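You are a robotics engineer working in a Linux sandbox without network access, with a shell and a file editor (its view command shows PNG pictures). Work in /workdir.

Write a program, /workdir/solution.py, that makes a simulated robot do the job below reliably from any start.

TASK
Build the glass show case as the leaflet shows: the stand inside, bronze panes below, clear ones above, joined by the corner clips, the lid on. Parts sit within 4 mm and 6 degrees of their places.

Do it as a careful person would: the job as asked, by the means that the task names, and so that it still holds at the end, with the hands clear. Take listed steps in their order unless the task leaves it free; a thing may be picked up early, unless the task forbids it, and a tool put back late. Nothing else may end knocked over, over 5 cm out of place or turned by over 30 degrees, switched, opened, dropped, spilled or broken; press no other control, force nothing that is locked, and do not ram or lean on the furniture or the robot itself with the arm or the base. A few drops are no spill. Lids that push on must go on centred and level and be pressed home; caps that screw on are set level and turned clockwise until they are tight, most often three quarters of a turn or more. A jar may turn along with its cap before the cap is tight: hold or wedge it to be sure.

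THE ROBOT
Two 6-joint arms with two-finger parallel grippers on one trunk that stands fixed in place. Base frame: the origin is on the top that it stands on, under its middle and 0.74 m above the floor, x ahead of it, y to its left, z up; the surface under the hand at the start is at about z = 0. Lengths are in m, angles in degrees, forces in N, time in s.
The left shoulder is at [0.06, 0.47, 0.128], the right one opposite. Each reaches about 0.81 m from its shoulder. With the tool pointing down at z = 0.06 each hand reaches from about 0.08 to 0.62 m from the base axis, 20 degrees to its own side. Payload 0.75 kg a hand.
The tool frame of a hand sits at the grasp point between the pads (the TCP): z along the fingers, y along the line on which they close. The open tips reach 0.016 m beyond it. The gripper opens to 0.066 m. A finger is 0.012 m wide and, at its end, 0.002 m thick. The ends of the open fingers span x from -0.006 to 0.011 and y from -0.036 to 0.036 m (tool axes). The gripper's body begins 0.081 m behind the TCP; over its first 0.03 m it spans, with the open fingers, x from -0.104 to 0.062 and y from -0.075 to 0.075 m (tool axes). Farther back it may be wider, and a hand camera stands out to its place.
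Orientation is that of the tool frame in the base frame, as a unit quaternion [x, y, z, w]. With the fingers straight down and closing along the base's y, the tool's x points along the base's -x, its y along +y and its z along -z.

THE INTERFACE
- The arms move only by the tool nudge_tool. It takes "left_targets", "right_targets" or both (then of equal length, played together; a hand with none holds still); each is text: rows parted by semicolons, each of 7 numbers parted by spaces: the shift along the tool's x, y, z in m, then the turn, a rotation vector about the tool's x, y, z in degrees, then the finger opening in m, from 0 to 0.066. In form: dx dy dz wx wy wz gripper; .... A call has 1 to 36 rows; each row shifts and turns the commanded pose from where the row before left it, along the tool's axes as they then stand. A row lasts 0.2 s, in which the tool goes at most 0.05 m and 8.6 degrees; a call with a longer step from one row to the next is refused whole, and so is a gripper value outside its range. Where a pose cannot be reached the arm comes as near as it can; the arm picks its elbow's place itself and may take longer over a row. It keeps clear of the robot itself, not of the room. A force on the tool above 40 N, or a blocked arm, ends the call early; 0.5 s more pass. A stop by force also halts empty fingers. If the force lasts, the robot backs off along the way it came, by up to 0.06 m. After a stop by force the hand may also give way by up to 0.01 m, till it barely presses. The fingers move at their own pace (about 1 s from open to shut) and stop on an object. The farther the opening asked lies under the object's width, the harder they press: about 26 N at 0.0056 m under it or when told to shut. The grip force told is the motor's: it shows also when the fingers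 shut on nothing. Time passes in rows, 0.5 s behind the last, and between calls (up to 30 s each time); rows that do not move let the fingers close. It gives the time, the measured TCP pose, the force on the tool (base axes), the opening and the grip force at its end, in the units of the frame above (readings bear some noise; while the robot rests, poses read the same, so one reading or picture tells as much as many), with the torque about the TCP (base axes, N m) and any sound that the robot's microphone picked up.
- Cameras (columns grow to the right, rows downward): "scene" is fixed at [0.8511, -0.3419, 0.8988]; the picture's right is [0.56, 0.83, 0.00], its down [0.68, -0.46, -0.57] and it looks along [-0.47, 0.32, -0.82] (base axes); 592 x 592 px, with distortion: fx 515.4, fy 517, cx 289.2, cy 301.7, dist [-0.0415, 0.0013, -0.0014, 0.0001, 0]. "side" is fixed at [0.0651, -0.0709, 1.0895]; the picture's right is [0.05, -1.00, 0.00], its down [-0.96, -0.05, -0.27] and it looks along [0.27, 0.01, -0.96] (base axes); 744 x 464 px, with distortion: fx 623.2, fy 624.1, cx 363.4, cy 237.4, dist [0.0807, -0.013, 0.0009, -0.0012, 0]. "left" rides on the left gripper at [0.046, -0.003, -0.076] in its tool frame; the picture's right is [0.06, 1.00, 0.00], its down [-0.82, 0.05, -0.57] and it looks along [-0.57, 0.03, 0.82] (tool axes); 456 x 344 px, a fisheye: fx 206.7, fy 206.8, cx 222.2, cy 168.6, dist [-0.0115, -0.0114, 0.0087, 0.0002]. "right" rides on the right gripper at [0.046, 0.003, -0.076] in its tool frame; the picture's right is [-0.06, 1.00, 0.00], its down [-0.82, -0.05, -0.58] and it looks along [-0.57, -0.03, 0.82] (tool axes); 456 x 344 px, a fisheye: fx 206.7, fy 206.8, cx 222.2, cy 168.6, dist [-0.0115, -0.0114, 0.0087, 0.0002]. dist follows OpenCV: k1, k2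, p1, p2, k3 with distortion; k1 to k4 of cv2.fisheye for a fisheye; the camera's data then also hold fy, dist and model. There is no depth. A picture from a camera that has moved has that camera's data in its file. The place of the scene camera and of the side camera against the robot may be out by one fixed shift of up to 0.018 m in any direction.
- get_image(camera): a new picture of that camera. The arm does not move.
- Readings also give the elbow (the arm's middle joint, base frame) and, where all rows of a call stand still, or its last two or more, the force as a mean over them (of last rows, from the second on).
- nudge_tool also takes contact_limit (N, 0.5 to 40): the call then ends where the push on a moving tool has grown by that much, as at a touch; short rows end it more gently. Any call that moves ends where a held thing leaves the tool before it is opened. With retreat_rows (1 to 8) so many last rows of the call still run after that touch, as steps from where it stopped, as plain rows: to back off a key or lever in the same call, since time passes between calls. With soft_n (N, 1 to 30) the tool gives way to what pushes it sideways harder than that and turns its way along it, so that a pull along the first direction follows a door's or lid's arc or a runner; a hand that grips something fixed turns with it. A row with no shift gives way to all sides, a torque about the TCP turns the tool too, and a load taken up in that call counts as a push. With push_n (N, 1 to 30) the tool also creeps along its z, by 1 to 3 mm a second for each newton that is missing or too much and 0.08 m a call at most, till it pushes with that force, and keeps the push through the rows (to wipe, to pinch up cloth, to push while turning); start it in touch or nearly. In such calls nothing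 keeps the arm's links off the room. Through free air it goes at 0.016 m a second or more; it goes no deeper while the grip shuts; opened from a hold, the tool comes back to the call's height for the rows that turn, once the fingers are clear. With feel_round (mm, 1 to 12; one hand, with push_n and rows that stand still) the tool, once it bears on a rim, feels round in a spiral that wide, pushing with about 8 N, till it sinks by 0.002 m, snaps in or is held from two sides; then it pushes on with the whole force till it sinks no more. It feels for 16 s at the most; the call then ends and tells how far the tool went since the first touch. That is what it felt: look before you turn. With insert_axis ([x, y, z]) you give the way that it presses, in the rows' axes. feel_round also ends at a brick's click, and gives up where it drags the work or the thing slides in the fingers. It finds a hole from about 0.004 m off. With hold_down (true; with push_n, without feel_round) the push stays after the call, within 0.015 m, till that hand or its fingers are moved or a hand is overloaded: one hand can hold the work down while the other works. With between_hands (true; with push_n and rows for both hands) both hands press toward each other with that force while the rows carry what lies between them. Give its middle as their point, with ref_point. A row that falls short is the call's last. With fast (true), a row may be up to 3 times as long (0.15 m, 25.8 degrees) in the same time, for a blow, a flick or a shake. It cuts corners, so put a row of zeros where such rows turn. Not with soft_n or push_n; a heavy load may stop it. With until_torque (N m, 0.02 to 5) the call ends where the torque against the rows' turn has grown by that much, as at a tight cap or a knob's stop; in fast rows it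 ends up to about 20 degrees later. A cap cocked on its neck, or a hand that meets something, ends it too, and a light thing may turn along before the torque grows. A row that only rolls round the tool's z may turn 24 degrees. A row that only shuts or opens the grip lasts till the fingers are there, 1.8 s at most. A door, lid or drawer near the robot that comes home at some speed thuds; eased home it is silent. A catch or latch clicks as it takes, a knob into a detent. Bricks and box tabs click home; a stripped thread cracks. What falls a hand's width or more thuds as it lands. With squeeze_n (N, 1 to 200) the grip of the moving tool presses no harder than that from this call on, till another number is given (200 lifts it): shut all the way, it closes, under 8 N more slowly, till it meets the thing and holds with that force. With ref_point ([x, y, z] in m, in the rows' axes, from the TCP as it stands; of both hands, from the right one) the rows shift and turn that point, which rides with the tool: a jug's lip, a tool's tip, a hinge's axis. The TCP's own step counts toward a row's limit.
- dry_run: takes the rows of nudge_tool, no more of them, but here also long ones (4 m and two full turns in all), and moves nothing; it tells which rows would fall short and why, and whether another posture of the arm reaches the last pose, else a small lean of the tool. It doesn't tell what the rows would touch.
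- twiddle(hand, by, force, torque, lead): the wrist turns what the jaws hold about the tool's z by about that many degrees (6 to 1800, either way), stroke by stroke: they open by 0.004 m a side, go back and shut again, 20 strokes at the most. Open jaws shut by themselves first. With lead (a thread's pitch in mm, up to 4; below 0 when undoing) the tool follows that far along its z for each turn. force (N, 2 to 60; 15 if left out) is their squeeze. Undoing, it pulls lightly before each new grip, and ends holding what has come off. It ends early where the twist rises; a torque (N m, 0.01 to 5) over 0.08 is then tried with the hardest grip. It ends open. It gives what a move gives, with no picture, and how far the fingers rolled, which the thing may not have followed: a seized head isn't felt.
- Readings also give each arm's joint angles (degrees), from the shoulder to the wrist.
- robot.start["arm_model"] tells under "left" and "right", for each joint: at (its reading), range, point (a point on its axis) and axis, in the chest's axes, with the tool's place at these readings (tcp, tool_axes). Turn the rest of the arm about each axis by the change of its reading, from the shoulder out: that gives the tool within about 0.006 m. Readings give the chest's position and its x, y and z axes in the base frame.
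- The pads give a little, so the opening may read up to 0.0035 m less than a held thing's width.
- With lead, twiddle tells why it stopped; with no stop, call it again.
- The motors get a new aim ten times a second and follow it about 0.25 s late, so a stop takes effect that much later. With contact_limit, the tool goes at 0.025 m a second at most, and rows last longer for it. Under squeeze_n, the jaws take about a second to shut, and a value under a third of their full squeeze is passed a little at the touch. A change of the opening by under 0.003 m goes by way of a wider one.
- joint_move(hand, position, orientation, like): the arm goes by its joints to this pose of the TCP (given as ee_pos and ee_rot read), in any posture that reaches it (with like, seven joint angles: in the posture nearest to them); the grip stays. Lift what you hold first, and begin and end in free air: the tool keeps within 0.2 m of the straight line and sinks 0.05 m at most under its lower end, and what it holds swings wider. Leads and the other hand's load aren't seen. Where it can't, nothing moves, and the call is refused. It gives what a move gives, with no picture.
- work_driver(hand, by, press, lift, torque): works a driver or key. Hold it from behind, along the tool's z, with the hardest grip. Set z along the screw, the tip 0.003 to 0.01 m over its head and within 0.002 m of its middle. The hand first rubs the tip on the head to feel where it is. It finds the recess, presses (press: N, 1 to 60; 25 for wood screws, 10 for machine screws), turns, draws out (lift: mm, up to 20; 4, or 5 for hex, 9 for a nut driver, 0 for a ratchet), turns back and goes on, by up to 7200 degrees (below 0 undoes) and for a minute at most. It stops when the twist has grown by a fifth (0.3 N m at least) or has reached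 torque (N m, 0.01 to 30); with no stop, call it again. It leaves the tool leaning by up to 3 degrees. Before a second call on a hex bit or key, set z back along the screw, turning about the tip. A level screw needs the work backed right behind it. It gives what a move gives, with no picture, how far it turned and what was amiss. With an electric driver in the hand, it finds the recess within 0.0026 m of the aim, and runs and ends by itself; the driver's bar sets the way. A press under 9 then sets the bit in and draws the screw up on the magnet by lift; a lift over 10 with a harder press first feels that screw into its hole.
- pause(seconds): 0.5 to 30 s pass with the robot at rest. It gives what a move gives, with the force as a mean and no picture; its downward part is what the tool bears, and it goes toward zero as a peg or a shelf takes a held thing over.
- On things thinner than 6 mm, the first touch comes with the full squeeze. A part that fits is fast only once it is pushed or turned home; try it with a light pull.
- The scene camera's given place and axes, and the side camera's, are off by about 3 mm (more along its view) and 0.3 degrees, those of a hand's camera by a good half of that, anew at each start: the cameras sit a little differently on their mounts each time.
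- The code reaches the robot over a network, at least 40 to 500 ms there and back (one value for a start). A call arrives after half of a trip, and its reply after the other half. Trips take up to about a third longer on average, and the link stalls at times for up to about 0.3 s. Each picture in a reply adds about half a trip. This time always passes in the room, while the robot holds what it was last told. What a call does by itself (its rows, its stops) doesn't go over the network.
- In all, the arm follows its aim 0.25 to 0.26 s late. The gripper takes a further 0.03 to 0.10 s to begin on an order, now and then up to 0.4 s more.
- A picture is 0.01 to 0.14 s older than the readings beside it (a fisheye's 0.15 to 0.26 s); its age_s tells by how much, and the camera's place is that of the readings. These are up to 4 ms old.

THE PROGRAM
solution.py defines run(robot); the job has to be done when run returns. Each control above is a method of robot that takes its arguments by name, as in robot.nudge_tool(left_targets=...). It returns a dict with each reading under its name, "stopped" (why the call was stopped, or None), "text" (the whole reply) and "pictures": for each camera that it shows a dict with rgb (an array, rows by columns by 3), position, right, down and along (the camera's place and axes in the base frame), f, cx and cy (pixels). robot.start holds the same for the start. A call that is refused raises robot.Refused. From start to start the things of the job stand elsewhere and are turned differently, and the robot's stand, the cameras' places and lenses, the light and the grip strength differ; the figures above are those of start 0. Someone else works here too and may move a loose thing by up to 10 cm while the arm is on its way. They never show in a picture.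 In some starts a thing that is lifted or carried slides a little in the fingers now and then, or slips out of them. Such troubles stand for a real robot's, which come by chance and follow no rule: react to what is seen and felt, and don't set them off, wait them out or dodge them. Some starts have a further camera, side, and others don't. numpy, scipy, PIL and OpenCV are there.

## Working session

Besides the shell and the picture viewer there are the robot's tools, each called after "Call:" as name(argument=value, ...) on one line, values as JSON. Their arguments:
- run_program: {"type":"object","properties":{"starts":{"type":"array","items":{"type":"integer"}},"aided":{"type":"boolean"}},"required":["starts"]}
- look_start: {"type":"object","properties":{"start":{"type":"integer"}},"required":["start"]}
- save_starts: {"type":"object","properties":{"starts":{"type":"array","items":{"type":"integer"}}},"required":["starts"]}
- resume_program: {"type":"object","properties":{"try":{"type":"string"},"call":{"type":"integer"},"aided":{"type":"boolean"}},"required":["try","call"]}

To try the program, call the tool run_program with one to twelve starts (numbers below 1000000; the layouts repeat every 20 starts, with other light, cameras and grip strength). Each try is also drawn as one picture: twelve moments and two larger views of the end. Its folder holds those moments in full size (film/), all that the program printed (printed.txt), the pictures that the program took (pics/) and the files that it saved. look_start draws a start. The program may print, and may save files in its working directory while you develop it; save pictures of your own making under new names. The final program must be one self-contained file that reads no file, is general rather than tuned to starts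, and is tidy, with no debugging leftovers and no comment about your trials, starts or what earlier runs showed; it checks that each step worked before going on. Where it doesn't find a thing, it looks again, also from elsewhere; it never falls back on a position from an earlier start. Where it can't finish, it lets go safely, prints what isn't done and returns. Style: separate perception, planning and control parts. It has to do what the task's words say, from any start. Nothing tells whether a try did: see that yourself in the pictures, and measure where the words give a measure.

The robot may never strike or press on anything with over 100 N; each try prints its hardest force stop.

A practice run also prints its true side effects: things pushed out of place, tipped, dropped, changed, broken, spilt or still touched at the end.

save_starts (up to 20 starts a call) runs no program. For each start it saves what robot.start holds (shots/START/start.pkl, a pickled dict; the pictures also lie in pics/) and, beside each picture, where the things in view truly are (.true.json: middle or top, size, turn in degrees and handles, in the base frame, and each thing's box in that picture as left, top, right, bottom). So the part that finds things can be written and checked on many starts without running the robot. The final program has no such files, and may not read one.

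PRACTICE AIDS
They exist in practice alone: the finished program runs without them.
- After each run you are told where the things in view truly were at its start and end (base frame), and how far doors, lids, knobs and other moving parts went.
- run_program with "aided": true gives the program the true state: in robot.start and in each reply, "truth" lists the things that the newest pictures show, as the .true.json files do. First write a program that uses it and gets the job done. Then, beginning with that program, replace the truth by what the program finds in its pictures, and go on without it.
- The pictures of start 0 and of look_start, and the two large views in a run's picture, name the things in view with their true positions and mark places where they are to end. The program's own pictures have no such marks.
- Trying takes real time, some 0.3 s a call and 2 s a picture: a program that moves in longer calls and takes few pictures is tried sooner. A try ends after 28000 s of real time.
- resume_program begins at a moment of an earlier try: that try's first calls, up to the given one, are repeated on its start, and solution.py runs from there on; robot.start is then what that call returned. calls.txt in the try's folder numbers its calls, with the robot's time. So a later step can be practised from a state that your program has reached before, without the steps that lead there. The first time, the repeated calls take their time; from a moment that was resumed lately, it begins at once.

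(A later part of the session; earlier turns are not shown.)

```bash
cd /workdir; cat src/65_choices.py src/60_planning.py
```

```text
def awkwardness(joints):
    """How near a posture is to a stretched or folded elbow and to the wrist's limits."""
    elbow, twist, pitch, roll = np.degrees(joints[2:])
    excess = [(60 - elbow) / 20, (elbow - 142) / 12, (pitch - 103) / 15, (35 - pitch) / 15, (abs(roll) - 145) / 20, (abs(twist) - 120) / 30]
    return (np.maximum(excess, 0) ** 2).sum()


def sameness(target, camera, others):
    """By what angle a camera looks at the target too much like the most similar of some other cameras."""
    sights = unit([target - pose[:3, 3] for pose in [camera, *others]])
    return np.maximum(0, 40 * DEG - np.arccos(np.clip(sights[1:] @ sights[0], -1, 1))).max(initial=0)


def watching(hand, room, hiders, points, doubts, unlike):
    """Postures from which the hand's camera best tells where some points lie, the best first.

    doubts: for each part that bears on the points its shape, its pose and the information that there is on the pose.
    """
    def cost(effort, joints):
        camera, variance = hand.model.camera(joints), 0
        for shape, pose, known in doubts:
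            near = points[np.argsort(np.linalg.norm(points - shape.body.at(pose).points.mean(0), axis=1))]
            levers = swing(apply(inverse(pose), near if shape is doubts[0][0] else near[:1]))
            covariance = np.linalg.inv(known + hand.lens.information(camera, shape, pose, hiders))
            variance += np.einsum("nij,jk,nik,i->n", levers, covariance, levers, (1, 1, 0.3)).mean()
        return np.log(variance) + 0.4 * effort + 2 * sameness(points.mean(0), camera, unlike)

    ways = vantages(hand, room, points.mean(0), (0.16, 0.2, 0.25, 0.31), (12, 25, 38, 52, 68))
    return [joints for _, joints in cheapest_first((cost(effort, joints), joints) for effort, joints in ways)]


Transfer = collections.namedtuple("Transfer", "cost hand grip goal final passing", defaults=(None,) * 5)
Passing = collections.namedtuple("Passing", "giver grip pose")
NO_WAY = Transfer(np.inf)
LIFT, STAND_OFF = 34 * MM, 42 * MM


def headroom(part_top, tool, width):
    """How far the hand must rise for its fingertips to clear a height."""
    return part_top + 14 * MM - apply(tool, fingers(round(width / MM)).points)[:, 2].min()


def opening_for(shape, grip):
    return min(WIDE_OPEN, grip.width + shape.play)


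class Planner:
    """Chooses the hand, the grip and the goal for moving one part."""

    def __init__(self, world, hands, part):
        self.world, self.hands, self.part, self.shape = world, hands, part, part.shape
        self.obstacles = world.obstacles([part])
        self.known, self.barred = {}, []

    def strain(self, hand, grip, pose, carried):
        """The cost of reaching down to a part in this pose, and of holding it this much higher; inf if it cannot be."""
        tool, opening = pose @ grip.tool, opening_for(self.shape, grip)
        key = (hand.side, grip.width, carried, (tool.round(4) + 0).tobytes())
            self.known[key] = np.inf
            low = posture(hand, tool) if tool[2, 2] < -0.3 and abs(tool[2, 1]) < 0.2 else None
            if low is not None:
                rise = max(carried, headroom(apply(pose, self.shape.body.points)[:, 2].max(), tool, opening))
                high = posture(hand, raised(tool, rise))
                room = Room(hand, self.obstacles, opening)
                clearance = -1 if high is None else min(room.clearance(low), room.clearance(high))
                if clearance > 2 * MM:
                    lean = np.arccos(min(1, -tool[2, 2]))
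                    self.known[key] = awkwardness(low) + (4 * MM / clearance) ** 2 + 0.7 * lean ** 2 + 0.2 * awkwardness(high)

    def carried(self, final):
        """How high over its goal the part arrives."""
        return self.shape.depth + 29 * MM if final else LIFT

    def holds(self, pose=None):
        """The ways in which the part can be taken where it is, or in another pose; each a cost, a hand and a grip."""
        if pose is None and self.part.holder is not None:
            return [(0, self.part.holder, self.part.holder.present_grip())]
        pose = self.part.pose if pose is None else pose
        ways = [(self.strain(hand, grip, pose, LIFT) + self.reluctance(hand, grip, pose), hand, grip)
                for hand in self.hands for grip in self.shape.grips]
        return cheapest_first(way for way in ways if way[0] < np.inf)

    def reluctance(self, hand, grip, pose):
        """The cost of reaching across the case, of a makeshift grip, and of grips like those that led nowhere."""
        across = pose[1, 3] * hand.arm.shoulder[1] < 0
        alike = [np.inf if grip is way.grip else 0.4 for way in self.barred + self.part.failures if way.hand is hand]
        return 1.2 * across + self.shape.makeshift(grip) + sum(alike)

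    def has_route(self, transfer):
        hand, grip = transfer.hand, transfer.grip
        start = raised(self.part.pose, LIFT) if transfer.passing is None else transfer.passing.pose
        start = hand.joints if hand is self.part.holder else posture(hand, start @ grip.tool)
        goal = posture(hand, raised(transfer.goal @ grip.tool, self.carried(transfer.final)))
        return Room(hand, self.obstacles, grip.width, self.shape.body.at(inverse(grip.tool))).route(start, goal) is not None

    def best(self, holds, poses, final):
        """The best way from one of the holds to one of the poses, however the part is turned in it."""
        best, goals = NO_WAY, [pose @ twin for pose in poses for twin in self.shape.twins]
        if self.part.holder is not None:
            tried = [way.goal for way in self.barred + [way for way in self.part.failures if not way.final]]
            goals = [goal for goal in goals if not any(np.allclose(goal, other) for other in tried)]
        for cost, hand, grip in holds:
            if 0.6 * cost < best.cost:
                for goal in goals:
                    total = 0.6 * cost + self.strain(hand, grip, goal, self.carried(final))
                    if total < best.cost:
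                        best = Transfer(total, hand, grip, goal, final)
        return best

    def direct(self, place, pose=None):
        return self.best([hold for hold in self.holds(pose) if not self.shape.makeshift(hold[2])], [place], True)

    def free_spots(self):
        """Where the part could be set down, the best first."""
        radius = max(np.linalg.norm(self.shape.body.at(rest).points[:, :2], axis=1).max() for rest in self.shape.rests)
        others = union([self.world.known([self.part]), BENCH.walls])
        shoulders = np.array([apply(hand.model.base(), hand.arm.shoulder)[:2] for hand in self.hands])
        spots = []
        for x, y in corners(np.arange(-0.2, 0.33, 0.02), np.arange(-0.54, 0.55, 0.02)):
            reach = np.linalg.norm(shoulders - (x, y), axis=1).min()
            if 0.2 < reach < 0.48:
                column = cylinder(radius / MM + 8, 0, 60, 8).at(shift(x, y, 0))
                heights, room = ground_under(column.points), column.gaps(others).min()
                if np.ptp(heights) == 0 and room > 8 * MM:
                    way = np.linalg.norm(self.part.pose[:2, 3] - (x, y))
                    spots.append((abs(reach - 0.32) + 0.2 * way - 2 * min(room, 0.06) - heights[0], x, y, heights[0]))
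        chosen = []
        for _, *spot in sorted(spots):
            if all(np.linalg.norm(np.subtract(spot, other)) > 0.07 for other in chosen):
                chosen.append(spot)
        return chosen[:4]

    def resting_poses(self, spot):
        """Poses in which the part could be left at a spot, each with the index of its rest."""
        return [(index, shift(*spot) @ turn(EZ, yaw * DEG) @ rest)
                for index, (rest, turns) in enumerate(zip(self.shape.rests, self.shape.turns)) for yaw in range(0, turns, 20)]

    def regrip(self, place):
        """A way to set the part down so that it can then be built in, or at least lies more nearly right."""
        holds, best = self.holds(), NO_WAY
        now = len(self.shape.rests) - 1 if self.part.holder else self.part.rest()
        for spot in self.free_spots():
            for index, pose in self.resting_poses(spot):
                first = self.best(holds[:40], [pose], False) if index <= min(now, 1) else NO_WAY
                if first.cost < best.cost:
                    after = min(self.direct(place, pose).cost, 8 + 4 * index if index < now else np.inf)
                    best = min(best, first._replace(cost=first.cost + after), key=lambda way: way.cost)
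            if best.cost < 5:
                break
        return best

    def put_away(self):
        """A way to be rid of the part: into a free slot of a rack, or onto a free spot, if need be as it lies or hangs."""
        options, holder = [self.world.free_slots()], self.part.holder
        if self.shape.rests:
            spots, hanging = self.free_spots(), resting(self.shape.body, turn(EY, np.pi) @ holder.hold if holder else self.part.pose)
            options = [[pose for spot in spots for index, pose in self.resting_poses(spot) if index < 2]]
            options += [[shift(*spot) @ turn(EZ, yaw * DEG) @ raised(hanging, drop) for spot in spots for yaw in range(0, 360, 45)]
                        for drop in (0, 5 * MM, 12 * MM)]
        for poses in options:
            for _ in range(6):
                way = self.best(self.holds(), poses, False)
                if way.hand is None:
                    break
                if self.has_route(way):
                    return way
                self.barred.append(way)
        return NO_WAY

    def relay(self, place):
        """A way for one hand to bring the part and pass it in mid-air to the other, which builds it in."""
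        def hand_at(grip):
            return union([fingers(round(opening_for(self.shape, grip) / MM)), PALM]).at(grip.tool)

        onward = [self.best([(self.reluctance(hand, grip, np.eye(4)), hand, grip)], [place], True)
                  for hand in self.hands for grip in self.shape.grips]
        pairs = [(way.cost + 0.6 * cost, way, giver, grip) for way in onward if way.cost < np.inf
                 for cost, giver, grip in self.holds()
                 if giver is not way.hand and hand_at(grip).gaps(hand_at(way.grip)).min() > 9 * MM]
        for cost, way, giver, grip in cheapest_first(pairs)[:6]:
            pose = self.meeting([(giver, grip), (way.hand, way.grip)])
            if pose is not None:
                return way._replace(cost=cost + 2, passing=Passing(giver, grip, pose))
        return NO_WAY

    def meeting(self, grips):
        """A pose in mid-air in which both hands can hold the part, and can draw back from it; or None."""
        ways = []
        for x, y, z, yaw in corners((-0.15, -0.05, 0.05, 0.15), (-0.1, 0, 0.1), (0.1, 0.18, 0.26), range(0, 360, 15)):
            pose = shift(x, y, z) @ turn(EZ, yaw * DEG)
            postures = [[posture(hand, pose @ grip.tool @ shift(0, 0, -back)) for back in (0, STAND_OFF)] for hand, grip in grips]
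            if all(joints is not None for pair in postures for joints in pair):
                ways.append((sum(awkwardness(joints) for pair in postures for joints in pair) + z + (abs(x) < 0.1), pose, postures))
        for _, pose, postures in cheapest_first(ways):
            arms = [outline(hand.model.links(pair[0]), 0.02) for (hand, _), pair in zip(grips, postures)]
            clear = [Room(hand, self.obstacles, 0.03).clearance(joints) for (hand, _), pair in zip(grips, postures) for joints in pair]
            if min(*clear, self.shape.body.at(pose).gaps(self.obstacles).min()) > 25 * MM and arms[0].gaps(arms[1]).min() > 8 * MM:
                return pose
        return None


def choose(world, hands, parts):
    """Which of some parts of one shape to move next, and how."""
    shape = parts[0].shape
    planners, places = [Planner(world, hands, part) for part in parts], world.open_places(shape)
    for _ in range(10):
        ways = [[planner.direct(place) for place in places] for planner in planners]
        costs = np.minimum([[way.cost for way in row] for row in ways], 20)
        pairs = list(zip(*linear_sum_assignment(costs)))
        row, column = min(pairs, key=lambda pair: (costs[pair] > 10, pair[1] if isinstance(shape, Pane) else costs[pair]))
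        way, planner = ways[row][column], planners[row]
        if way.cost > 6 or len(planner.barred) > 1:
            detour = planner.regrip(places[column]) if shape.rests else planner.relay(places[column])
            way = min(way._replace(cost=way.cost + 5 * len(planner.barred)), detour, key=lambda each: each.cost)
        if way.hand is None or planner.has_route(way):
            return planner.part, way
        planner.barred.append(way)
    return planner.part, NO_WAY


def make_room(world, hands, part):
    """For a loose part that cannot be moved as it should: which near part, or else itself, to shift to a free spot, and how."""
    for each in world.lying_near(part, 0.04) + [part]:
        way = NO_WAY if each.shifted else Planner(world, hands, each).put_away()
        if way.hand is not None:
            each.shifted = True
            return each, way
    return part, NO_WAY


# ======================================================================================
# Planning: postures and routes
# ======================================================================================

JOINT_TRAVEL = np.array([0.45, 0.45, 0.35, 0.2, 0.25, 0.12])
EASY_LOW, EASY_HIGH = np.radians([-150, -95, 27, -160, 16, -166]), np.radians([150, 65, 165, 160, 119, 166])


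def posture(hand, tool):
    """The joints for a tool pose, if they keep clear of the arm's limits and singularities; else None."""
    joints = hand.model.solve(tool)
    return joints if joints is not None and (joints > EASY_LOW).all() and (joints < EASY_HIGH).all() else None


def travel(one, other):
    return np.linalg.norm((one - other) * JOINT_TRAVEL, axis=-1)


class Room:
    """The free space for one hand, at one finger opening and with one load, among fixed obstacles."""

    MARGIN = 16 * MM
    ALLOWANCE = np.array([0, 4, 0, 4, 4, 4, 4, 4, 6, 6, 6]) * MM

    def __init__(self, hand, obstacles, width, load=None):
        self.hand, self.obstacles, self.width, self.load = hand, obstacles, width, load

    def gaps(self, joints):
        """The distances of the arm's and the load's pieces from the obstacles and from the arm itself."""
        links = self.hand.model.links(joints)
        limbs = union([TURRET.at(links[0])] + [limb.at(links[index]) for index, limb in LIMBS])
        gaps = [outline(links, self.width).gaps(self.obstacles) - self.ALLOWANCE[:, None], FRONT.at(links[6]).gaps(limbs) + 12 * MM]
        if self.load is not None:
            gaps.append(self.load.at(links[6]).gaps(union([self.obstacles, limbs])))
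        return np.concatenate([gap.ravel() for gap in gaps])

    def clearance(self, joints):
        return self.gaps(joints).min()

    def route(self, start, goal):
        """Joint waypoints from start to goal, by way of a lazily checked road map; None if there is no way."""
        ends = np.minimum(self.gaps(start), self.gaps(goal))
        needed = np.minimum(self.MARGIN, ends - 0.25 * np.abs(ends) - 0.5 * MM)
        downs = np.array([self.hand.arm.tool(joints)[2, :3] for joints in (start, goal)])
        sway = np.arccos(np.clip(downs[0] @ downs[1], -1, 1)) + 50 * DEG

        def free(joints):
            down = self.hand.arm.tool(joints)[2, :3]
            steady = self.load is None or np.arccos(np.clip(downs @ down, -1, 1)).sum() < sway
            return steady and (self.gaps(joints) > needed).all()

        @functools.lru_cache(maxsize=None)
        def passable(one, other):
            count = int(travel(nodes[one], nodes[other]) / 0.012) + 2
            shares = sorted(range(1, count), key=lambda k: -(k & -k))
            return all(free(nodes[one] + (nodes[other] - nodes[one]) * share / count) for share in shares)

        nodes, tools = [start, goal], [self.hand.model.tool(start + share * (goal - start)) for share in (0, 1, 0.5, 0.25, 0.75)]
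        straight = [nudged(tools[0], share * offset(*tools[:2])) for share in (0.2, 0.4, 0.6, 0.8)]
        for batch in ((), self.waypoints(tools), self.waypoints(straight), self.strays(start, goal)):
            nodes += [joints for joints in batch if joints is not None and free(joints)]
            path = shortest_path(travel(np.array(nodes)[:, None], np.array(nodes)) + 0.05, passable)
            if path is not None:
                return [nodes[index] for index in path[1:]]
        return None

    def drawn_back(self, tool, rise, pull):
        """A tool pose, but higher and nearer to the shoulder."""
        inward = unit((apply(self.hand.model.base(), self.hand.arm.shoulder) - tool[:3, 3]) * (1, 1, 0))
        return shift(*(rise * EZ + pull * inward)) @ tool

    def waypoints(self, tools):
        for tool, rise, pull in itertools.product(tools, (0, 0.04, 0.09, 0.15, 0.23), (0, 0.06, 0.14, 0.24)):
            if rise + pull > 0:
                yield posture(self.hand, self.drawn_back(tool, rise, pull))

    def strays(self, start, goal):
        random = np.random.default_rng(0)
        for _ in range(260):
            shares = np.clip(random.uniform(-0.4, 1.4) + random.normal(0, (0, 0, 0, 0.2, 0.2, 0.5)), 0, 1)
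            size = random.uniform(0.1, 1)
            tool = self.drawn_back(self.hand.model.tool(start + shares * (goal - start)), *size * random.uniform((0, -0.05), (0.3, 0.25)))
            yield posture(self.hand, nudged(tool, size * random.normal(0, mm_deg(60, 60, 10, 12, 12, 20))))


def shortest_path(lengths, passable):
    """The nodes from node 0 to node 1; edges are only checked once they lie on the shortest way."""
    while True:
        before = dijkstra(lengths, indices=1, return_predecessors=True)[1]
        if before[0] < 0:
            return None
        path = [0]
        while path[-1] != 1:
            path.append(before[path[-1]])
        blocked = next((edge for edge in zip(path, path[1:]) if not passable(*sorted(edge))), None)
        if blocked is None:
            return path
        lengths[blocked] = lengths[blocked[::-1]] = 0


def tool_looking(eye, target, roll):
    """The tool pose whose camera lies at eye and sees the target just beyond the fingertips."""
    along = unit(target - eye)
    side = unit(np.cross(along, EZ + 0.01 * EX))
    rotation = np.c_[np.cross(side, along), side, along] @ rot(EZ, roll) @ rot(EY, 17 * DEG)
    return frame(rotation, eye) @ shift(-0.0465, 0, 0.0764)


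def vantages(hand, room, target, distances, elevations, turns=16):
    """Free postures from which the hand's camera looks at the target, each with the effort of going there."""
    for distance, elevation, k in itertools.product(distances, elevations, range(turns)):
        eye = target + distance * rot(EZ, 2 * np.pi * k / turns) @ rot(EY, -elevation * DEG) @ EX
        postures = (posture(hand, tool_looking(eye, target, roll * DEG)) for roll in (0, 90, 180, 270))
        efforts = [(travel(joints, hand.joints) + 0.12 * awkwardness(joints), joints) for joints in postures if joints is not None]
        yield from itertools.islice((way for way in cheapest_first(efforts) if room.clearance(way[1]) > room.MARGIN), 1)


def cheapest_first(ways):
    return sorted(ways, key=lambda way: way[0])
```

```bash
cd /workdir; cat src/50_world.py; cat src/55_search.py
```

```text
# ======================================================================================
# Perception: what is where
# ======================================================================================

class Trouble(Exception):
    """A step could not be done as planned."""


class Hopeless(Exception):
    """The job cannot be finished."""


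class Part:
    """One piece of the case. It is racked, lies about, has fallen, is held, or is built in and then has a place."""

    def __init__(self, shape, pose, racked=False):
        self.shape, self.pose, self.racked = shape, pose, racked
        self.place = self.holder = None
        self.failures, self.recognised = [], True
        self.tired = self.shifted = self.found_again = self.fallen = False

    def body(self):
        return self.shape.body.at(self.pose)

    def solid(self):
        return self.shape.solid.at(self.pose)

    def level(self):
        return self.body().points[:, 2].min()

    def top(self):
        return self.body().points[:, 2].max()

    def height_over(self, seat):
        return (apply(inverse(seat) @ self.pose, self.shape.keys) - self.shape.keys)[:, 2].max()

    def sideways_of(self, place):
        """How far its middle and its top are beside where they belong."""
        points = self.shape.body.points
        points = np.array([points.mean(0), points[points[:, 2] > points[:, 2].max() - MM].mean(0)])
        return np.linalg.norm((apply(self.pose, points) - apply(place, points))[:, :2], axis=1).max()

    def lying_spread(self, shifted):
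        """The spread of its pose when it may have slid by some millimetres; on the board's edge it may also tilt."""
        points = self.body().points
        on_edge = np.ptp(ground_under(points + 4 * MM * NORMALS[:, None])) > 0
        sigmas = mm_deg(shifted, shifted, *((1, 2, 2) if on_edge else (0.5, 0.5, 0.5)), 5)
        return spread_about(self.pose, frame(None, points.mean(0)), sigmas)

    def fallen_spread(self, size):
        """The spread of its pose when it may be off in every way by some millimetres and degrees."""
        return spread_about(self.pose, frame(None, self.body().points.mean(0)), size * mm_deg(1, 1, 1, 1, 1, 1))

    def rest(self):
        """The index of the rest that is nearest to how it lies."""
        ups = np.array([[(rest @ twin)[2, :3] for twin in self.shape.twins] for rest in self.shape.rests])
        return (ups @ self.pose[2, :3]).max(1).argmax()


class World:
    """The parts that are known, and the space in which missing ones may be."""

    ANYWHERE = box((-300, 400), (-700, 700), (0, 75))

    def __init__(self, base):
        self.base = base
        self.parts = [Part(shape, pose, racked=True) for shape, pose in RACK_SLOTS]
        self.untouched, self.forgotten = set(self.parts), []
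        self.unexplored = [self.ANYWHERE]

    def landmarks(self):
        return [(BENCH, np.eye(4))] + [(part.shape, part.pose) for part in self.parts if part in self.untouched]

    def obstacles(self, without=()):
        parts = [part.body() for part in self.parts if part not in without]
        return union([BENCH.body, TRUNK.at(self.base)] + parts + self.unexplored)

    def hiders(self, without=()):
        parts = [part.solid() for part in self.parts if part.shape.opaque and part not in without]
        return union([BENCH.hiders, TRUNK.at(self.base)] + parts)

    def known(self, without=()):
        """Everything that may be seen on the board and the table, apart from the robot's arms."""
        parts = [part.solid() for part in self.parts if part not in without]
        return union([BENCH.fittings, union([TRUNK, FEET]).at(self.base)] + parts)

    def spare(self, shape):
        return [part for part in self.parts if part.shape is shape and part.place is None]

    def lacks(self, shape):
        return sum(part.shape is shape for part in self.parts) < len(shape.places)

    def lacking(self):
        return [shape for shape in BUILD_ORDER if self.lacks(shape)]

    def forget(self, part):
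        """Gives up what is known of a part. Until it is found, it may be where it was, below that, or lie anywhere."""
        points = part.body().points
        self.parts.remove(part)
        self.forgotten.append(part)
        self.unexplored += [self.ANYWHERE, hull(np.r_[points, points * (1, 1, 0)] / MM)]
        if isinstance(part.shape, Pane):
            self.unexplored.append(cylinder(170, 0, 160).at(shift(*points.mean(0)[:2], 0)))

    def forgotten_at(self, shape, pose):
        return [part for part in self.forgotten if part.shape is shape and shape.apart(part.pose, pose) < 7 * MM]

    def add(self, part):
        for earlier in self.forgotten_at(part.shape, part.pose):
            part.failures, part.found_again = earlier.failures, True
        self.parts.append(part)

    def free_slots(self):
        taken = [part.pose[:3, 3] for part in self.parts if part.racked]
        return [pose for _, pose in RACK_SLOTS if all(np.abs(pose[:3, 3] - other).max() > 0.02 for other in taken)]

    def lying_near(self, part, distance):
        """The other loose parts within some distance of one, the nearest first."""
        gaps = {other: other.body().gaps(part.body()).min() for other in self.parts if other.shape.rests and other.place is None}
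        return [other for other in sorted(gaps, key=gaps.get) if other is not part and gaps[other] < distance]

    def next_shape(self):
        return next((shape for shape in BUILD_ORDER if self.open_places(shape)), None)

    def built(self):
        return [part for part in self.parts if part.place is not None]

    def open_places(self, shape):
        taken = [part.place[:3, 3] for part in self.built() if part.shape is shape]
        return [place for place in shape.places if all(np.abs(place[:3, 3] - other).max() > MM for other in taken)]

    def bearers(self, shape, place):
        """The built-in parts that a part goes into or onto at this place, each with the key that meets it."""
        return [(part, key) for key in apply(place, shape.keys) for part in self.built() if part.shape is not shape
                and shape.body.at(place).gaps(part.shape.body.at(part.place)).min() < 2 * MM
                and part.shape.body.at(part.place).hides(key, key[None] + MM * EZ, 3 * MM)[0]]

    def seat_for(self, shape, place):
        """The place, moved along with the parts that bear it as they now stand."""
        rows, misses = [np.diag(1 / mm_deg(5, 5, 5, 0.3, 0.3, 1.5))], [np.zeros(6)]
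        for part, key in self.bearers(shape, place):
            weights = part.shape.binds[:, None] * part.place[:3, :3].T / (0.5 * MM)
            rows.append(weights @ swing([key - place[:3, 3]])[0])
            misses.append(weights @ (apply(part.pose @ inverse(part.place), key) - key))
        return nudged(place, np.linalg.lstsq(np.concatenate(rows), np.concatenate(misses), rcond=None)[0])


def find_base(view):
    """The robot's base frame within the case frame, from where the tan board lies on the green table; or None."""
    cell, half = 0.004, 0.48
    x, y = np.meshgrid(np.arange(-0.45, 1.15, cell), np.arange(-0.85, 0.85, cell), indexing="ij")
    pixels = view.project(np.stack([x, y, np.full(x.shape, BOARD_TOP)], -1), view.read_pose)
    tan, green = (np.linalg.norm(tints(view.colours(pixels)) - tint, axis=-1) < 0.19 for tint in (TAN, GREEN))
    evidence = ((tan * 1.0 - green) * view.inside(pixels)).astype(np.float32)
    grid = np.stack(np.meshgrid(*[np.arange(-half, half, cell)] * 2, [0.0], indexing="ij"), -1)[:, :, 0]
    matches = []
    for yaw in np.arange(-44, 45, 2) * DEG:
        u, v, _ = np.moveaxis(grid @ rot(EZ, yaw), -1, 0)
        outside = np.maximum(np.abs(u - 0.03) - 0.165, np.abs(v) - 0.42)
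        felt = np.maximum(np.abs(u), np.abs(v)) < 0.055
        template = ((outside < 0) * 1.0 - (outside >= 0) * (outside < 0.04) - 2.0 * felt).astype(np.float32)
        _, score, _, (column, row) = cv2.minMaxLoc(cv2.matchTemplate(evidence, template, cv2.TM_CCORR))
        matches.append((score / np.abs(template).sum(), x[row, 0] + half, y[0, column] + half, yaw))
    _, case_x, case_y, yaw = max(matches)
    base = inverse(shift(case_x, case_y, 0) @ turn(EZ, yaw))
    spread = mm_deg(12, 12, 12, *((2, 2, 2) if view.fisheye else (0.4, 0.4, 1.2)))
    fit = Fit(lambda x: [Sighting(view, BENCH, motion(x * spread) @ base @ view.read_pose)], 6,
              lambda x: BENCH.hiders, (20, 6, 3), 3000)
    view.pose = motion(fit.x * spread) @ base @ view.read_pose
    step = fit.x * spread * (1, 1, 0, 0, 0, 1)
    return motion(step) @ base if fit.support()[0] > 0.3 else None


def locate_robot(robot):
    """The robot's base frame within the case frame, from the first picture in which the bench is recognised."""
    cameras = [camera for camera in ("scene", "side", *SIDES) if camera in robot.start["pictures"]]
    fresh = (robot.get_image(camera=camera)["pictures"][camera] for camera in cameras)
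    for picture in itertools.chain((robot.start["pictures"][camera] for camera in cameras), fresh):
        base = find_base(View(picture))
        if base is not None:
            return base
    raise Hopeless("no camera shows the board with the plinth")


class Sight:
    """Takes pictures, works out where each was taken from, and measures parts in them."""

    VIEW_NOISE = mm_deg(0.5, 0.5, 0.5, 0.1, 0.1, 0.1)
    SEAT_NOISE = mm_deg(0.2, 0.2, 0.2, 0.03, 0.03, 0.03)

    def __init__(self, robot, world, hands):
        self.robot, self.world, self.hands = robot, world, hands

    def look(self, hand):
        """A picture from a hand's camera. If the bench is recognised in it, that also calibrates the arm."""
        view = View(self.robot.get_image(camera=hand.side)["pictures"][hand.side], hand.lens.gains)
        if hand.part is None and hand.width > 0.02:
            self.find_seat(hand, view)
        view.hand = hand
        view.pose, view.spread, _ = hand.expect_camera(self.VIEW_NOISE)
        others = [other.outline() for other in self.hands if other is not hand]
        view.blockers = union([hand.in_own_sight(hand.width)] + [body.at(inverse(view.pose)) for body in others])
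        if not self.find_camera(hand, view, self.VIEW_NOISE):
            self.find_camera(hand, view, 9 * self.VIEW_NOISE)
        return view

    def find_camera(self, hand, view, noise):
        """Fits the camera's pose to the landmarks; tells whether they were recognised."""
        landmarks, hiders = self.world.landmarks(), self.world.hiders()
        pose, spread, _ = forecast = hand.expect_camera(noise)
        doubt = view.doubt(spread, 0.2)
        reaches, tries, least = ((int(min(3 * doubt, 50)), 9, 3), 20000, (0.48, 100)) if doubt > 6 else ((7, 3), 600, (0.35, 15))
        fit = Fit(lambda x: [Sighting(view, shape, pose @ motion(spread @ x), at) for shape, at in landmarks], 6,
                  lambda x: hiders, reaches, tries)
        recognised = np.greater(fit.support(), least).all()
        if recognised:
            view.pose, view.spread = pose @ motion(spread @ fit.x), spread @ np.linalg.cholesky(fit.covariance)
            hand.model.learn(forecast, fit, self.VIEW_NOISE)
            hand.carry()
        return recognised

    def find_seat(self, hand, view):
        model, shape = hand.model, Fingers(hand.width)
        seat, spread, _ = forecast = model.expect(model.seat, self.SEAT_NOISE)
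        fit = Fit(lambda x: [Sighting(view, shape, seat @ motion(spread @ x))], 6, lambda x: None,
                  (14, 4) if np.abs(spread).max() > 1.2 * MM else (4,), 600)
        if fit.support()[0] > 0.6:
            model.learn(forecast, fit, self.SEAT_NOISE)

    def measure(self, views, guesses, reach=9):
        """Fits parts to pictures. guesses: for each part a pose, and its spread along the part's own axes.

        Gives for each part its pose, the share of its edges that were found and their number, also for the last view alone.
        """
        parts = list(guesses)
        still = self.world.hiders(parts)
        riders = {view.hand.part: index for index, view in enumerate(views) if view.hand is not None}

        def poses(x):
            steps = x[len(views):].reshape(-1, 6)
            cameras = [view.pose @ motion(view.spread @ step) for view, step in zip(views, steps)]
            found = [pose @ motion(spread @ step) for (pose, spread), step in zip(guesses.values(), steps[len(views):])]
            return cameras, [cameras[riders[part]] @ inverse(views[riders[part]].pose) @ pose if part in riders else pose
                             for part, pose in zip(parts, found)]

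        def layout(x):
            cameras, found = poses(x)
            return [Sighting(view, part.shape, camera, pose, part.shape.swell * blur)
                    for part, pose in zip(parts, found) for view, camera, blur in zip(views, cameras, x)]

        def hiders(x):
            return union([still] + [part.shape.solid.at(pose) for part, pose in zip(parts, poses(x)[1]) if part.shape.opaque])

        fit = Fit(layout, 7 * len(views) + 6 * len(parts), hiders, (reach, 5, 3) if reach > 9 else (reach, 3), 300 * reach)
        probes = np.arange(len(parts) * len(views)).reshape(len(parts), -1)
        return {part: Finding(pose, *fit.support(own), fit.support(own[-1:])) for part, pose, own in zip(parts, poses(fit.x)[1], probes)}


Finding = collections.namedtuple("Finding", "pose support count in_last_view")


def spread_about(pose, pivot, sigmas):
    """The spread of a part's pose, in its own axes, from independent shifts and turns along a pivot's axes."""
    relative = inverse(pose) @ pivot
    rotation = relative[:3, :3]
    return np.block([[rotation, np.cross(relative[:3, 3], rotation.T).T], [np.zeros((3, 3)), rotation]]) * sigmas


def ground_under(points):
    """The height of the board or the table under each point."""
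    low, high = BENCH.RIM.min(0)[:2], BENCH.RIM.max(0)[:2]
    return BOARD_TOP * ((points[..., :2] > low) & (points[..., :2] < high)).all(-1)


def settled(shape, pose):
    """A pose that stands on z = 0, raised and tilted until it rests on the board, the table or both."""
    points = shape.body.at(pose).points
    feet = points[points[:, 2] < MM]
    feet = (feet + np.linspace(0, 1, 25)[:, None, None, None] * (feet[:, None] - feet)).reshape(-1, 3)
    heights, middle = ground_under(feet), feet.mean(0) * (1, 1, 0)
    if np.ptp(heights) == 0:
        return raised(pose, heights[0])
    rows = np.c_[(feet - middle)[:, :2], np.ones(len(feet))]
    along_x, along_y, height = linprog((0, 0, 1), -rows, -heights, bounds=[(-0.4, 0.4)] * 2 + [(0, None)]).x
    return raised(about(middle, motion(np.array([0, 0, 0, along_y, -along_x, 0]))), height) @ pose


class Clues:
    """What the colours in one picture tell about loose parts, where nothing known is in the way."""

    PALETTE = np.array([GREY, TAN, GREEN, BROWN, BRASS], np.float32)
    IN_SHADE = np.array([(0.2, 0.05), (0.08, 0.01), (0, 0), (0, 0), (0, 0)], np.float32)
    STRIDE = 2

    def __init__(self, view, known):
        self.view, self.eye = view, view.pose[:3, 3]
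        found, light = tints(view.smooth), view.smooth.mean(-1) + 10
        self.lightness = light / np.percentile(np.r_[light[np.linalg.norm(found - TAN, axis=-1) < 0.15], 160], 70)
        shade = np.clip(-np.log(self.lightness), -0.2, 1.1)[..., None, None]
        self.distances = np.linalg.norm(found[..., None, :] - self.PALETTE - shade * self.IN_SHADE, axis=-1)
        pixels = np.stack(np.meshgrid(*(np.arange(0.5, size, self.STRIDE) for size in view.size)), -1)
        rays = view.rays(pixels)
        self.floor = self.eye - rays * self.eye[2] / np.minimum(rays[..., 2:], -1e-3)
        self.open = (np.abs(self.floor[..., :2]) < BENCH.TABLE).all(-1) & view.inside(pixels)
        glaring = (view.smooth[::self.STRIDE, ::self.STRIDE, 1] + 10) / view.gains[1] > 255
        self.open &= ~(glaring & (ground_under(self.floor + rays * BOARD_TOP / np.minimum(rays[..., 2:], -1e-3)) > 0))
        if view.blockers is not None:
            self.cover(view.blockers.at(view.pose))
        self.cover(known)

    def cover(self, body):
        self.open[self.open] = ~body.hides(self.eye, self.floor[self.open], 2 * MM)

    def evidence(self, shape):
        """For each pixel, from -1 to 1, whether it has the shape's colours; and whether it counts at all."""
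        own = np.isin(self.PALETTE[:, 0], np.float32(shape.tints)[:, 0])
        margin = self.distances[..., ~own].min(-1) - self.distances[..., own].min(-1)
        counts = cv2.resize(self.open.astype(np.float32), tuple(self.view.size))
        return np.dstack([np.clip(np.minimum(margin, self.lightness - shape.darkest) / 0.1, -1, 1) * counts, counts])

    def on_level(self, evidence, points):
        pixels = self.view.project(points)
        return self.view.colours(pixels, evidence) * self.view.inside(pixels)[..., None]

    def shadow(self, body, centre, cell, half):
        """The body's outline as the camera sees it, on a square grid that lies level about a centre."""
        rays = body.points - self.eye
        points = self.eye + rays * (centre[2] - self.eye[2]) / np.minimum(rays[:, 2:], -1e-3)
        cells = np.rint(16 * np.clip((points - centre)[:, :2] / cell + half, -999, 999)).astype(np.int32)
        image = np.zeros((2 * half + 1,) * 2, np.float32)
        for piece in np.split(cells, body.first_points[1:]):
            cv2.fillConvexPoly(image, cv2.convexHull(piece), 1, shift=4)
        return 0.5 * (image + cv2.erode(image, np.ones((3, 3))))


def level_grid(centre, cell, half_x, half_y):
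    x, y = np.meshgrid(np.arange(-half_x, half_x + 1), np.arange(-half_y, half_y + 1))
    return centre + cell * np.stack([x, y, 0 * x], -1)


class Search:
    """Looks for loose parts of one shape in some pictures: first by colour, then by outline, then by edges."""

    HALF, RANGE = 45, 16
    CONVINCING = 0.42

    def __init__(self, sight, clues, shape):
        self.sight, self.shape, self.clues = sight, shape, clues
        self.evidence = [each.evidence(shape) for each in clues]
        self.cell = np.ptp(shape.body.points, axis=0).max() / 30

    def spots(self, count):
        """The places where most of the shape's colour is seen."""
        cell, foot = 4 * MM, self.shape.body.points[self.shape.body.at(self.shape.rests[0]).points[:, 2] < MM]
        points = level_grid(np.zeros(3), cell, *(BENCH.TABLE / cell).astype(int))
        points[..., 2] = ground_under(points) + 16 * MM
        votes = sum(each.on_level(evidence, points) for each, evidence in zip(self.clues, self.evidence))
        votes = cv2.GaussianBlur(votes, (0, 0), 0.22 * np.ptp(foot[:, 0]) / cell)
        share = votes[..., 0] / (votes[..., 1] + 0.6)
        peaks = (share == cv2.dilate(share, np.ones((7, 7)))) & (share > -0.2) & (votes[..., 0] + votes[..., 1] > 0.5)
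        return points[peaks][np.argsort(-share[peaks])[:count]]

    def patches(self, centre, half):
        grid = level_grid(centre, self.cell, half, half)
        return [each.on_level(evidence, grid) for each, evidence in zip(self.clues, self.evidence)]

    def outlines(self, pose, centre):
        solid = self.shape.solid.at(pose)
        return [each.shadow(solid, centre, self.cell, self.HALF) for each in self.clues]

    def overlap(self, pose):
        """The sum of the evidence within the shape's outlines, and the area of these outlines that counts."""
        centre = self.shape.body.at(pose).points.mean(0)
        pairs = zip(self.patches(centre, self.HALF), self.outlines(pose, centre))
        return sum((patch * outline[..., None]).sum((0, 1)) for patch, outline in pairs) / 30 ** 2

    def poses(self, spot):
        """Poses near a spot whose outlines cover most of the colour, the best first."""
        patches = [np.ascontiguousarray(patch[..., 0]) for patch in self.patches(spot, self.HALF + self.RANGE)]
        levels = np.unique(ground_under(spot + 20 * self.cell * NORMALS))
        found = []
        for level, (rest, turns) in itertools.product(levels, zip(self.shape.rests, self.shape.turns)):
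            scores, poses = [], []
            for yaw in np.arange(0, turns, 10) * DEG:
                flat = shift(*spot[:2], 0) @ turn(EZ, yaw) @ rest
                outlines = self.outlines(raised(flat, level), spot)
                total = sum(cv2.matchTemplate(patch, outline, cv2.TM_CCORR) for patch, outline in zip(patches, outlines))
                _, score, _, cells = cv2.minMaxLoc(total)
                scores.append(score)
                poses.append(shift(*(np.array(cells) - self.RANGE) * self.cell, 0) @ flat)
            for index in np.flatnonzero(scores == maximum_filter1d(scores, 5, mode="wrap")):
                steps = 3 * MM * np.r_[[np.zeros(3)], NORMALS][:1 if len(levels) == 1 else 5]
                found += [settled(self.shape, shift(*step) @ poses[index]) for step in steps]
        ranked = sorted(found, key=lambda pose: -self.overlap(pose)[0])[:30]
        return [pose for index, pose in enumerate(ranked)
                if all(self.shape.apart(pose, other) > 6.5 * MM for other in ranked[:index])][:6]

    def judge(self, pose, area=None):
        """The merit of a pose, mostly from the share of its edges that are seen, and the pose fitted to these edges."""
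        part, points = Part(self.shape, pose), self.shape.body.at(pose).points
        views = [each.view for each in self.clues if each.view.sees(points).any()] or [self.clues[0].view]
        found = self.sight.measure(views, {part: (pose, part.lying_spread(2.5))}, 14)[part]
        evidence, own_area = self.overlap(found.pose)
        points = self.shape.body.at(found.pose).points
        floating = points[:, 2].min() > ground_under(points).max() + 6 * MM
        colour = max(-0.5, evidence / (area or own_area + 0.05))
        return found.support * found.count / (found.count + 15) + 0.13 * colour - 0.2 * floating, found.pose

    def best(self):
        """The likeliest part that is not yet known, or None. A pose that led nowhere more than once counts less."""
        for spot in self.spots(5):
            poses = self.poses(spot)
            evidence, area = self.overlap(poses[0])
            if evidence > 0.15 * area + 0.1:
                merits, poses = zip(*(self.judge(pose, area) for pose in poses))
                merits = np.array(merits) - [0.07 * len(self.sight.world.forgotten_at(self.shape, pose)[1:]) for pose in poses]
                if merits.max() > self.CONVINCING:
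                    return Part(self.shape, poses[merits.argmax()])
        return None


def standing_part(sight, views, shape):
    """A missing part that the pictures show in a place where it can be by now, or in a rack, with its support; or None."""
    world = sight.world
    places = world.open_places(shape) if BUILD_ORDER.index(shape) <= BUILD_ORDER.index(world.next_shape()) else []
    parts = [Part(shape, pose) for pose in places] + [Part(shape, pose, True) for pose in world.free_slots() if not shape.rests]
    spreads = [np.diag(2 * (shape.in_rack if part.racked else shape.slack)) for part in parts]
    findings = [(sight.measure(views, {part: (part.pose, spread)}, 14)[part], part) for part, spread in zip(parts, spreads)]
    for found, part in sorted(findings, key=lambda pair: -pair[0].support)[:1]:
        if found.support > 0.42 and found.count > 30:
            part.place, part.pose = None if part.racked else part.pose, found.pose
            return part, found.support
    return None, 0


def missing_part(sight, clues, shape, spot):
    """A missing part of a shape that some pictures of a spot show, or None."""
    views = [each.view for each in clues]
    if shape.rests:
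        return Search(sight, clues, shape).best() or standing_part(sight, views, shape)[0]
    standing, support = standing_part(sight, views, shape)
    fallen, rival = PaneSearch(sight, views, shape).best(spot)
    return fallen if standing is None or (fallen and rival > support + 0.1) else standing


def find_missing(sight, views, spot=None):
    """Adds to the world those of the missing parts that the pictures show."""
    world = sight.world
    clues = [Clues(view, world.known()) for view in views]
    for shape in (LID, STAND, CLIP, BRONZE, CLEAR):
        while len(views) > 1 and world.lacks(shape):
            part = missing_part(sight, clues, shape, spot)
            if part is None:
                break
            world.add(part)
            for each in clues:
                each.cover(part.solid())
    if not world.lacking():
        world.unexplored = []


def confirm(sight, view, part):
    """The pose of a part that is about to be picked up, from a picture taken just above it; None if it is not there."""
    if part.fallen:
        found = sight.measure([view], {part: (part.pose, part.fallen_spread(2))}, 14)[part]
        return found.pose if found.support > 0.4 else None
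    if part.shape.rests and part.level() < BOARD_TOP + 5 * MM:
        merit, pose = Search(sight, [Clues(view, sight.world.known([part]))], part.shape).judge(part.pose)
        return pose if merit > Search.CONVINCING or part.found_again else None
    found = sight.measure([view], {part: (part.pose, np.diag(part.shape.in_rack if part.racked else part.shape.slack))}, 14)[part]
    return found.pose if found.support > 0.35 else part.pose


def measure_in_hand(sight, views, hand, others):
    """Fits a held part, and others with it. The part may have slid or turned between the pads, even by a lot."""
    part, tool = hand.part, views[0].pose @ inverse(hand.model.seat())
    hand.grasp(part, hand.grip, part.pose)

    def fit(pose, reach):
        return sight.measure(views, {part: (pose, hand.spread_of_part()), **others}, reach)

    def scan(slid, turned):
        pose = tool @ shift(*tool[2, :3] * (-1, 0, -1) * slid * MM) @ about(PAD, turn(EY, turned * DEG)) @ hand.hold
        return sight.measure(views, {part: (pose, hand.spread_of_part(part.shape.sliding))}, 30)[part]

    def clarity(found):
        """The hand's own camera sees a pane edge on, and cannot tell whether it has slid."""
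        support, count = found.in_last_view if isinstance(part.shape, Pane) else (found.support, found.count)
        return support * count / (count + 4)

    def gain(slip):
        """A slip has to show the more plainly the larger it is, above all if it is not the way that things fall."""
        step = offset(tool @ shift(*PAD), slip.pose @ inverse(findings[part].pose) @ tool @ shift(*PAD))
        size = np.linalg.norm(step / mm_deg(3, 3, 6, 8, 8, 8))
        return clarity(slip) - clarity(findings[part]) - 0.04 + 0.15 * np.expm1(-size ** 2)

    holds = [hand.hold] + [inverse(hand.grip.tool)] * int(hand.off_centre() > 4 * MM)
    findings = max((fit(tool @ hold, 16) for hold in holds), key=lambda each: clarity(each[part]))
    slips = [scan(4, 0)]
    if max(clarity(findings[part]), clarity(slips[0])) < part.shape.usual_support:
        slips += [scan(slid, turned) for slid in (0, part.shape.longest_slide) for turned in (-36, -18, 0, 18, 36)]
    slip = max(slips, key=gain)
    return fit(slip.pose, 9) if gain(slip) > 0 else findings


def slide_of_pane(view, hand):
    """How far a held pane has slid down between the pads, from the picture of that hand's camera."""
    shape, camera = PaneEdgeOn(hand.part.shape), hand.model.camera(hand.joints)
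    spread = hand.spread_of_part() * (0.8, 0.8, 0.8, 1, 0.4, 1)

    def likelihood(drop):
        pose = raised(hand.part.pose, -drop)
        fit = Fit(lambda x: [Sighting(view, shape, camera, pose @ motion(spread @ x[:6]), Pane.swell * x[6])], 7,
                  lambda x: None, (9, 3), 2000)
        return fit.score + Fit.TRUST * np.log(2) * fit.support()[1] - 3 * (drop > 0)

    return max(np.arange(0, 30, 5) * MM, key=likelihood)
```

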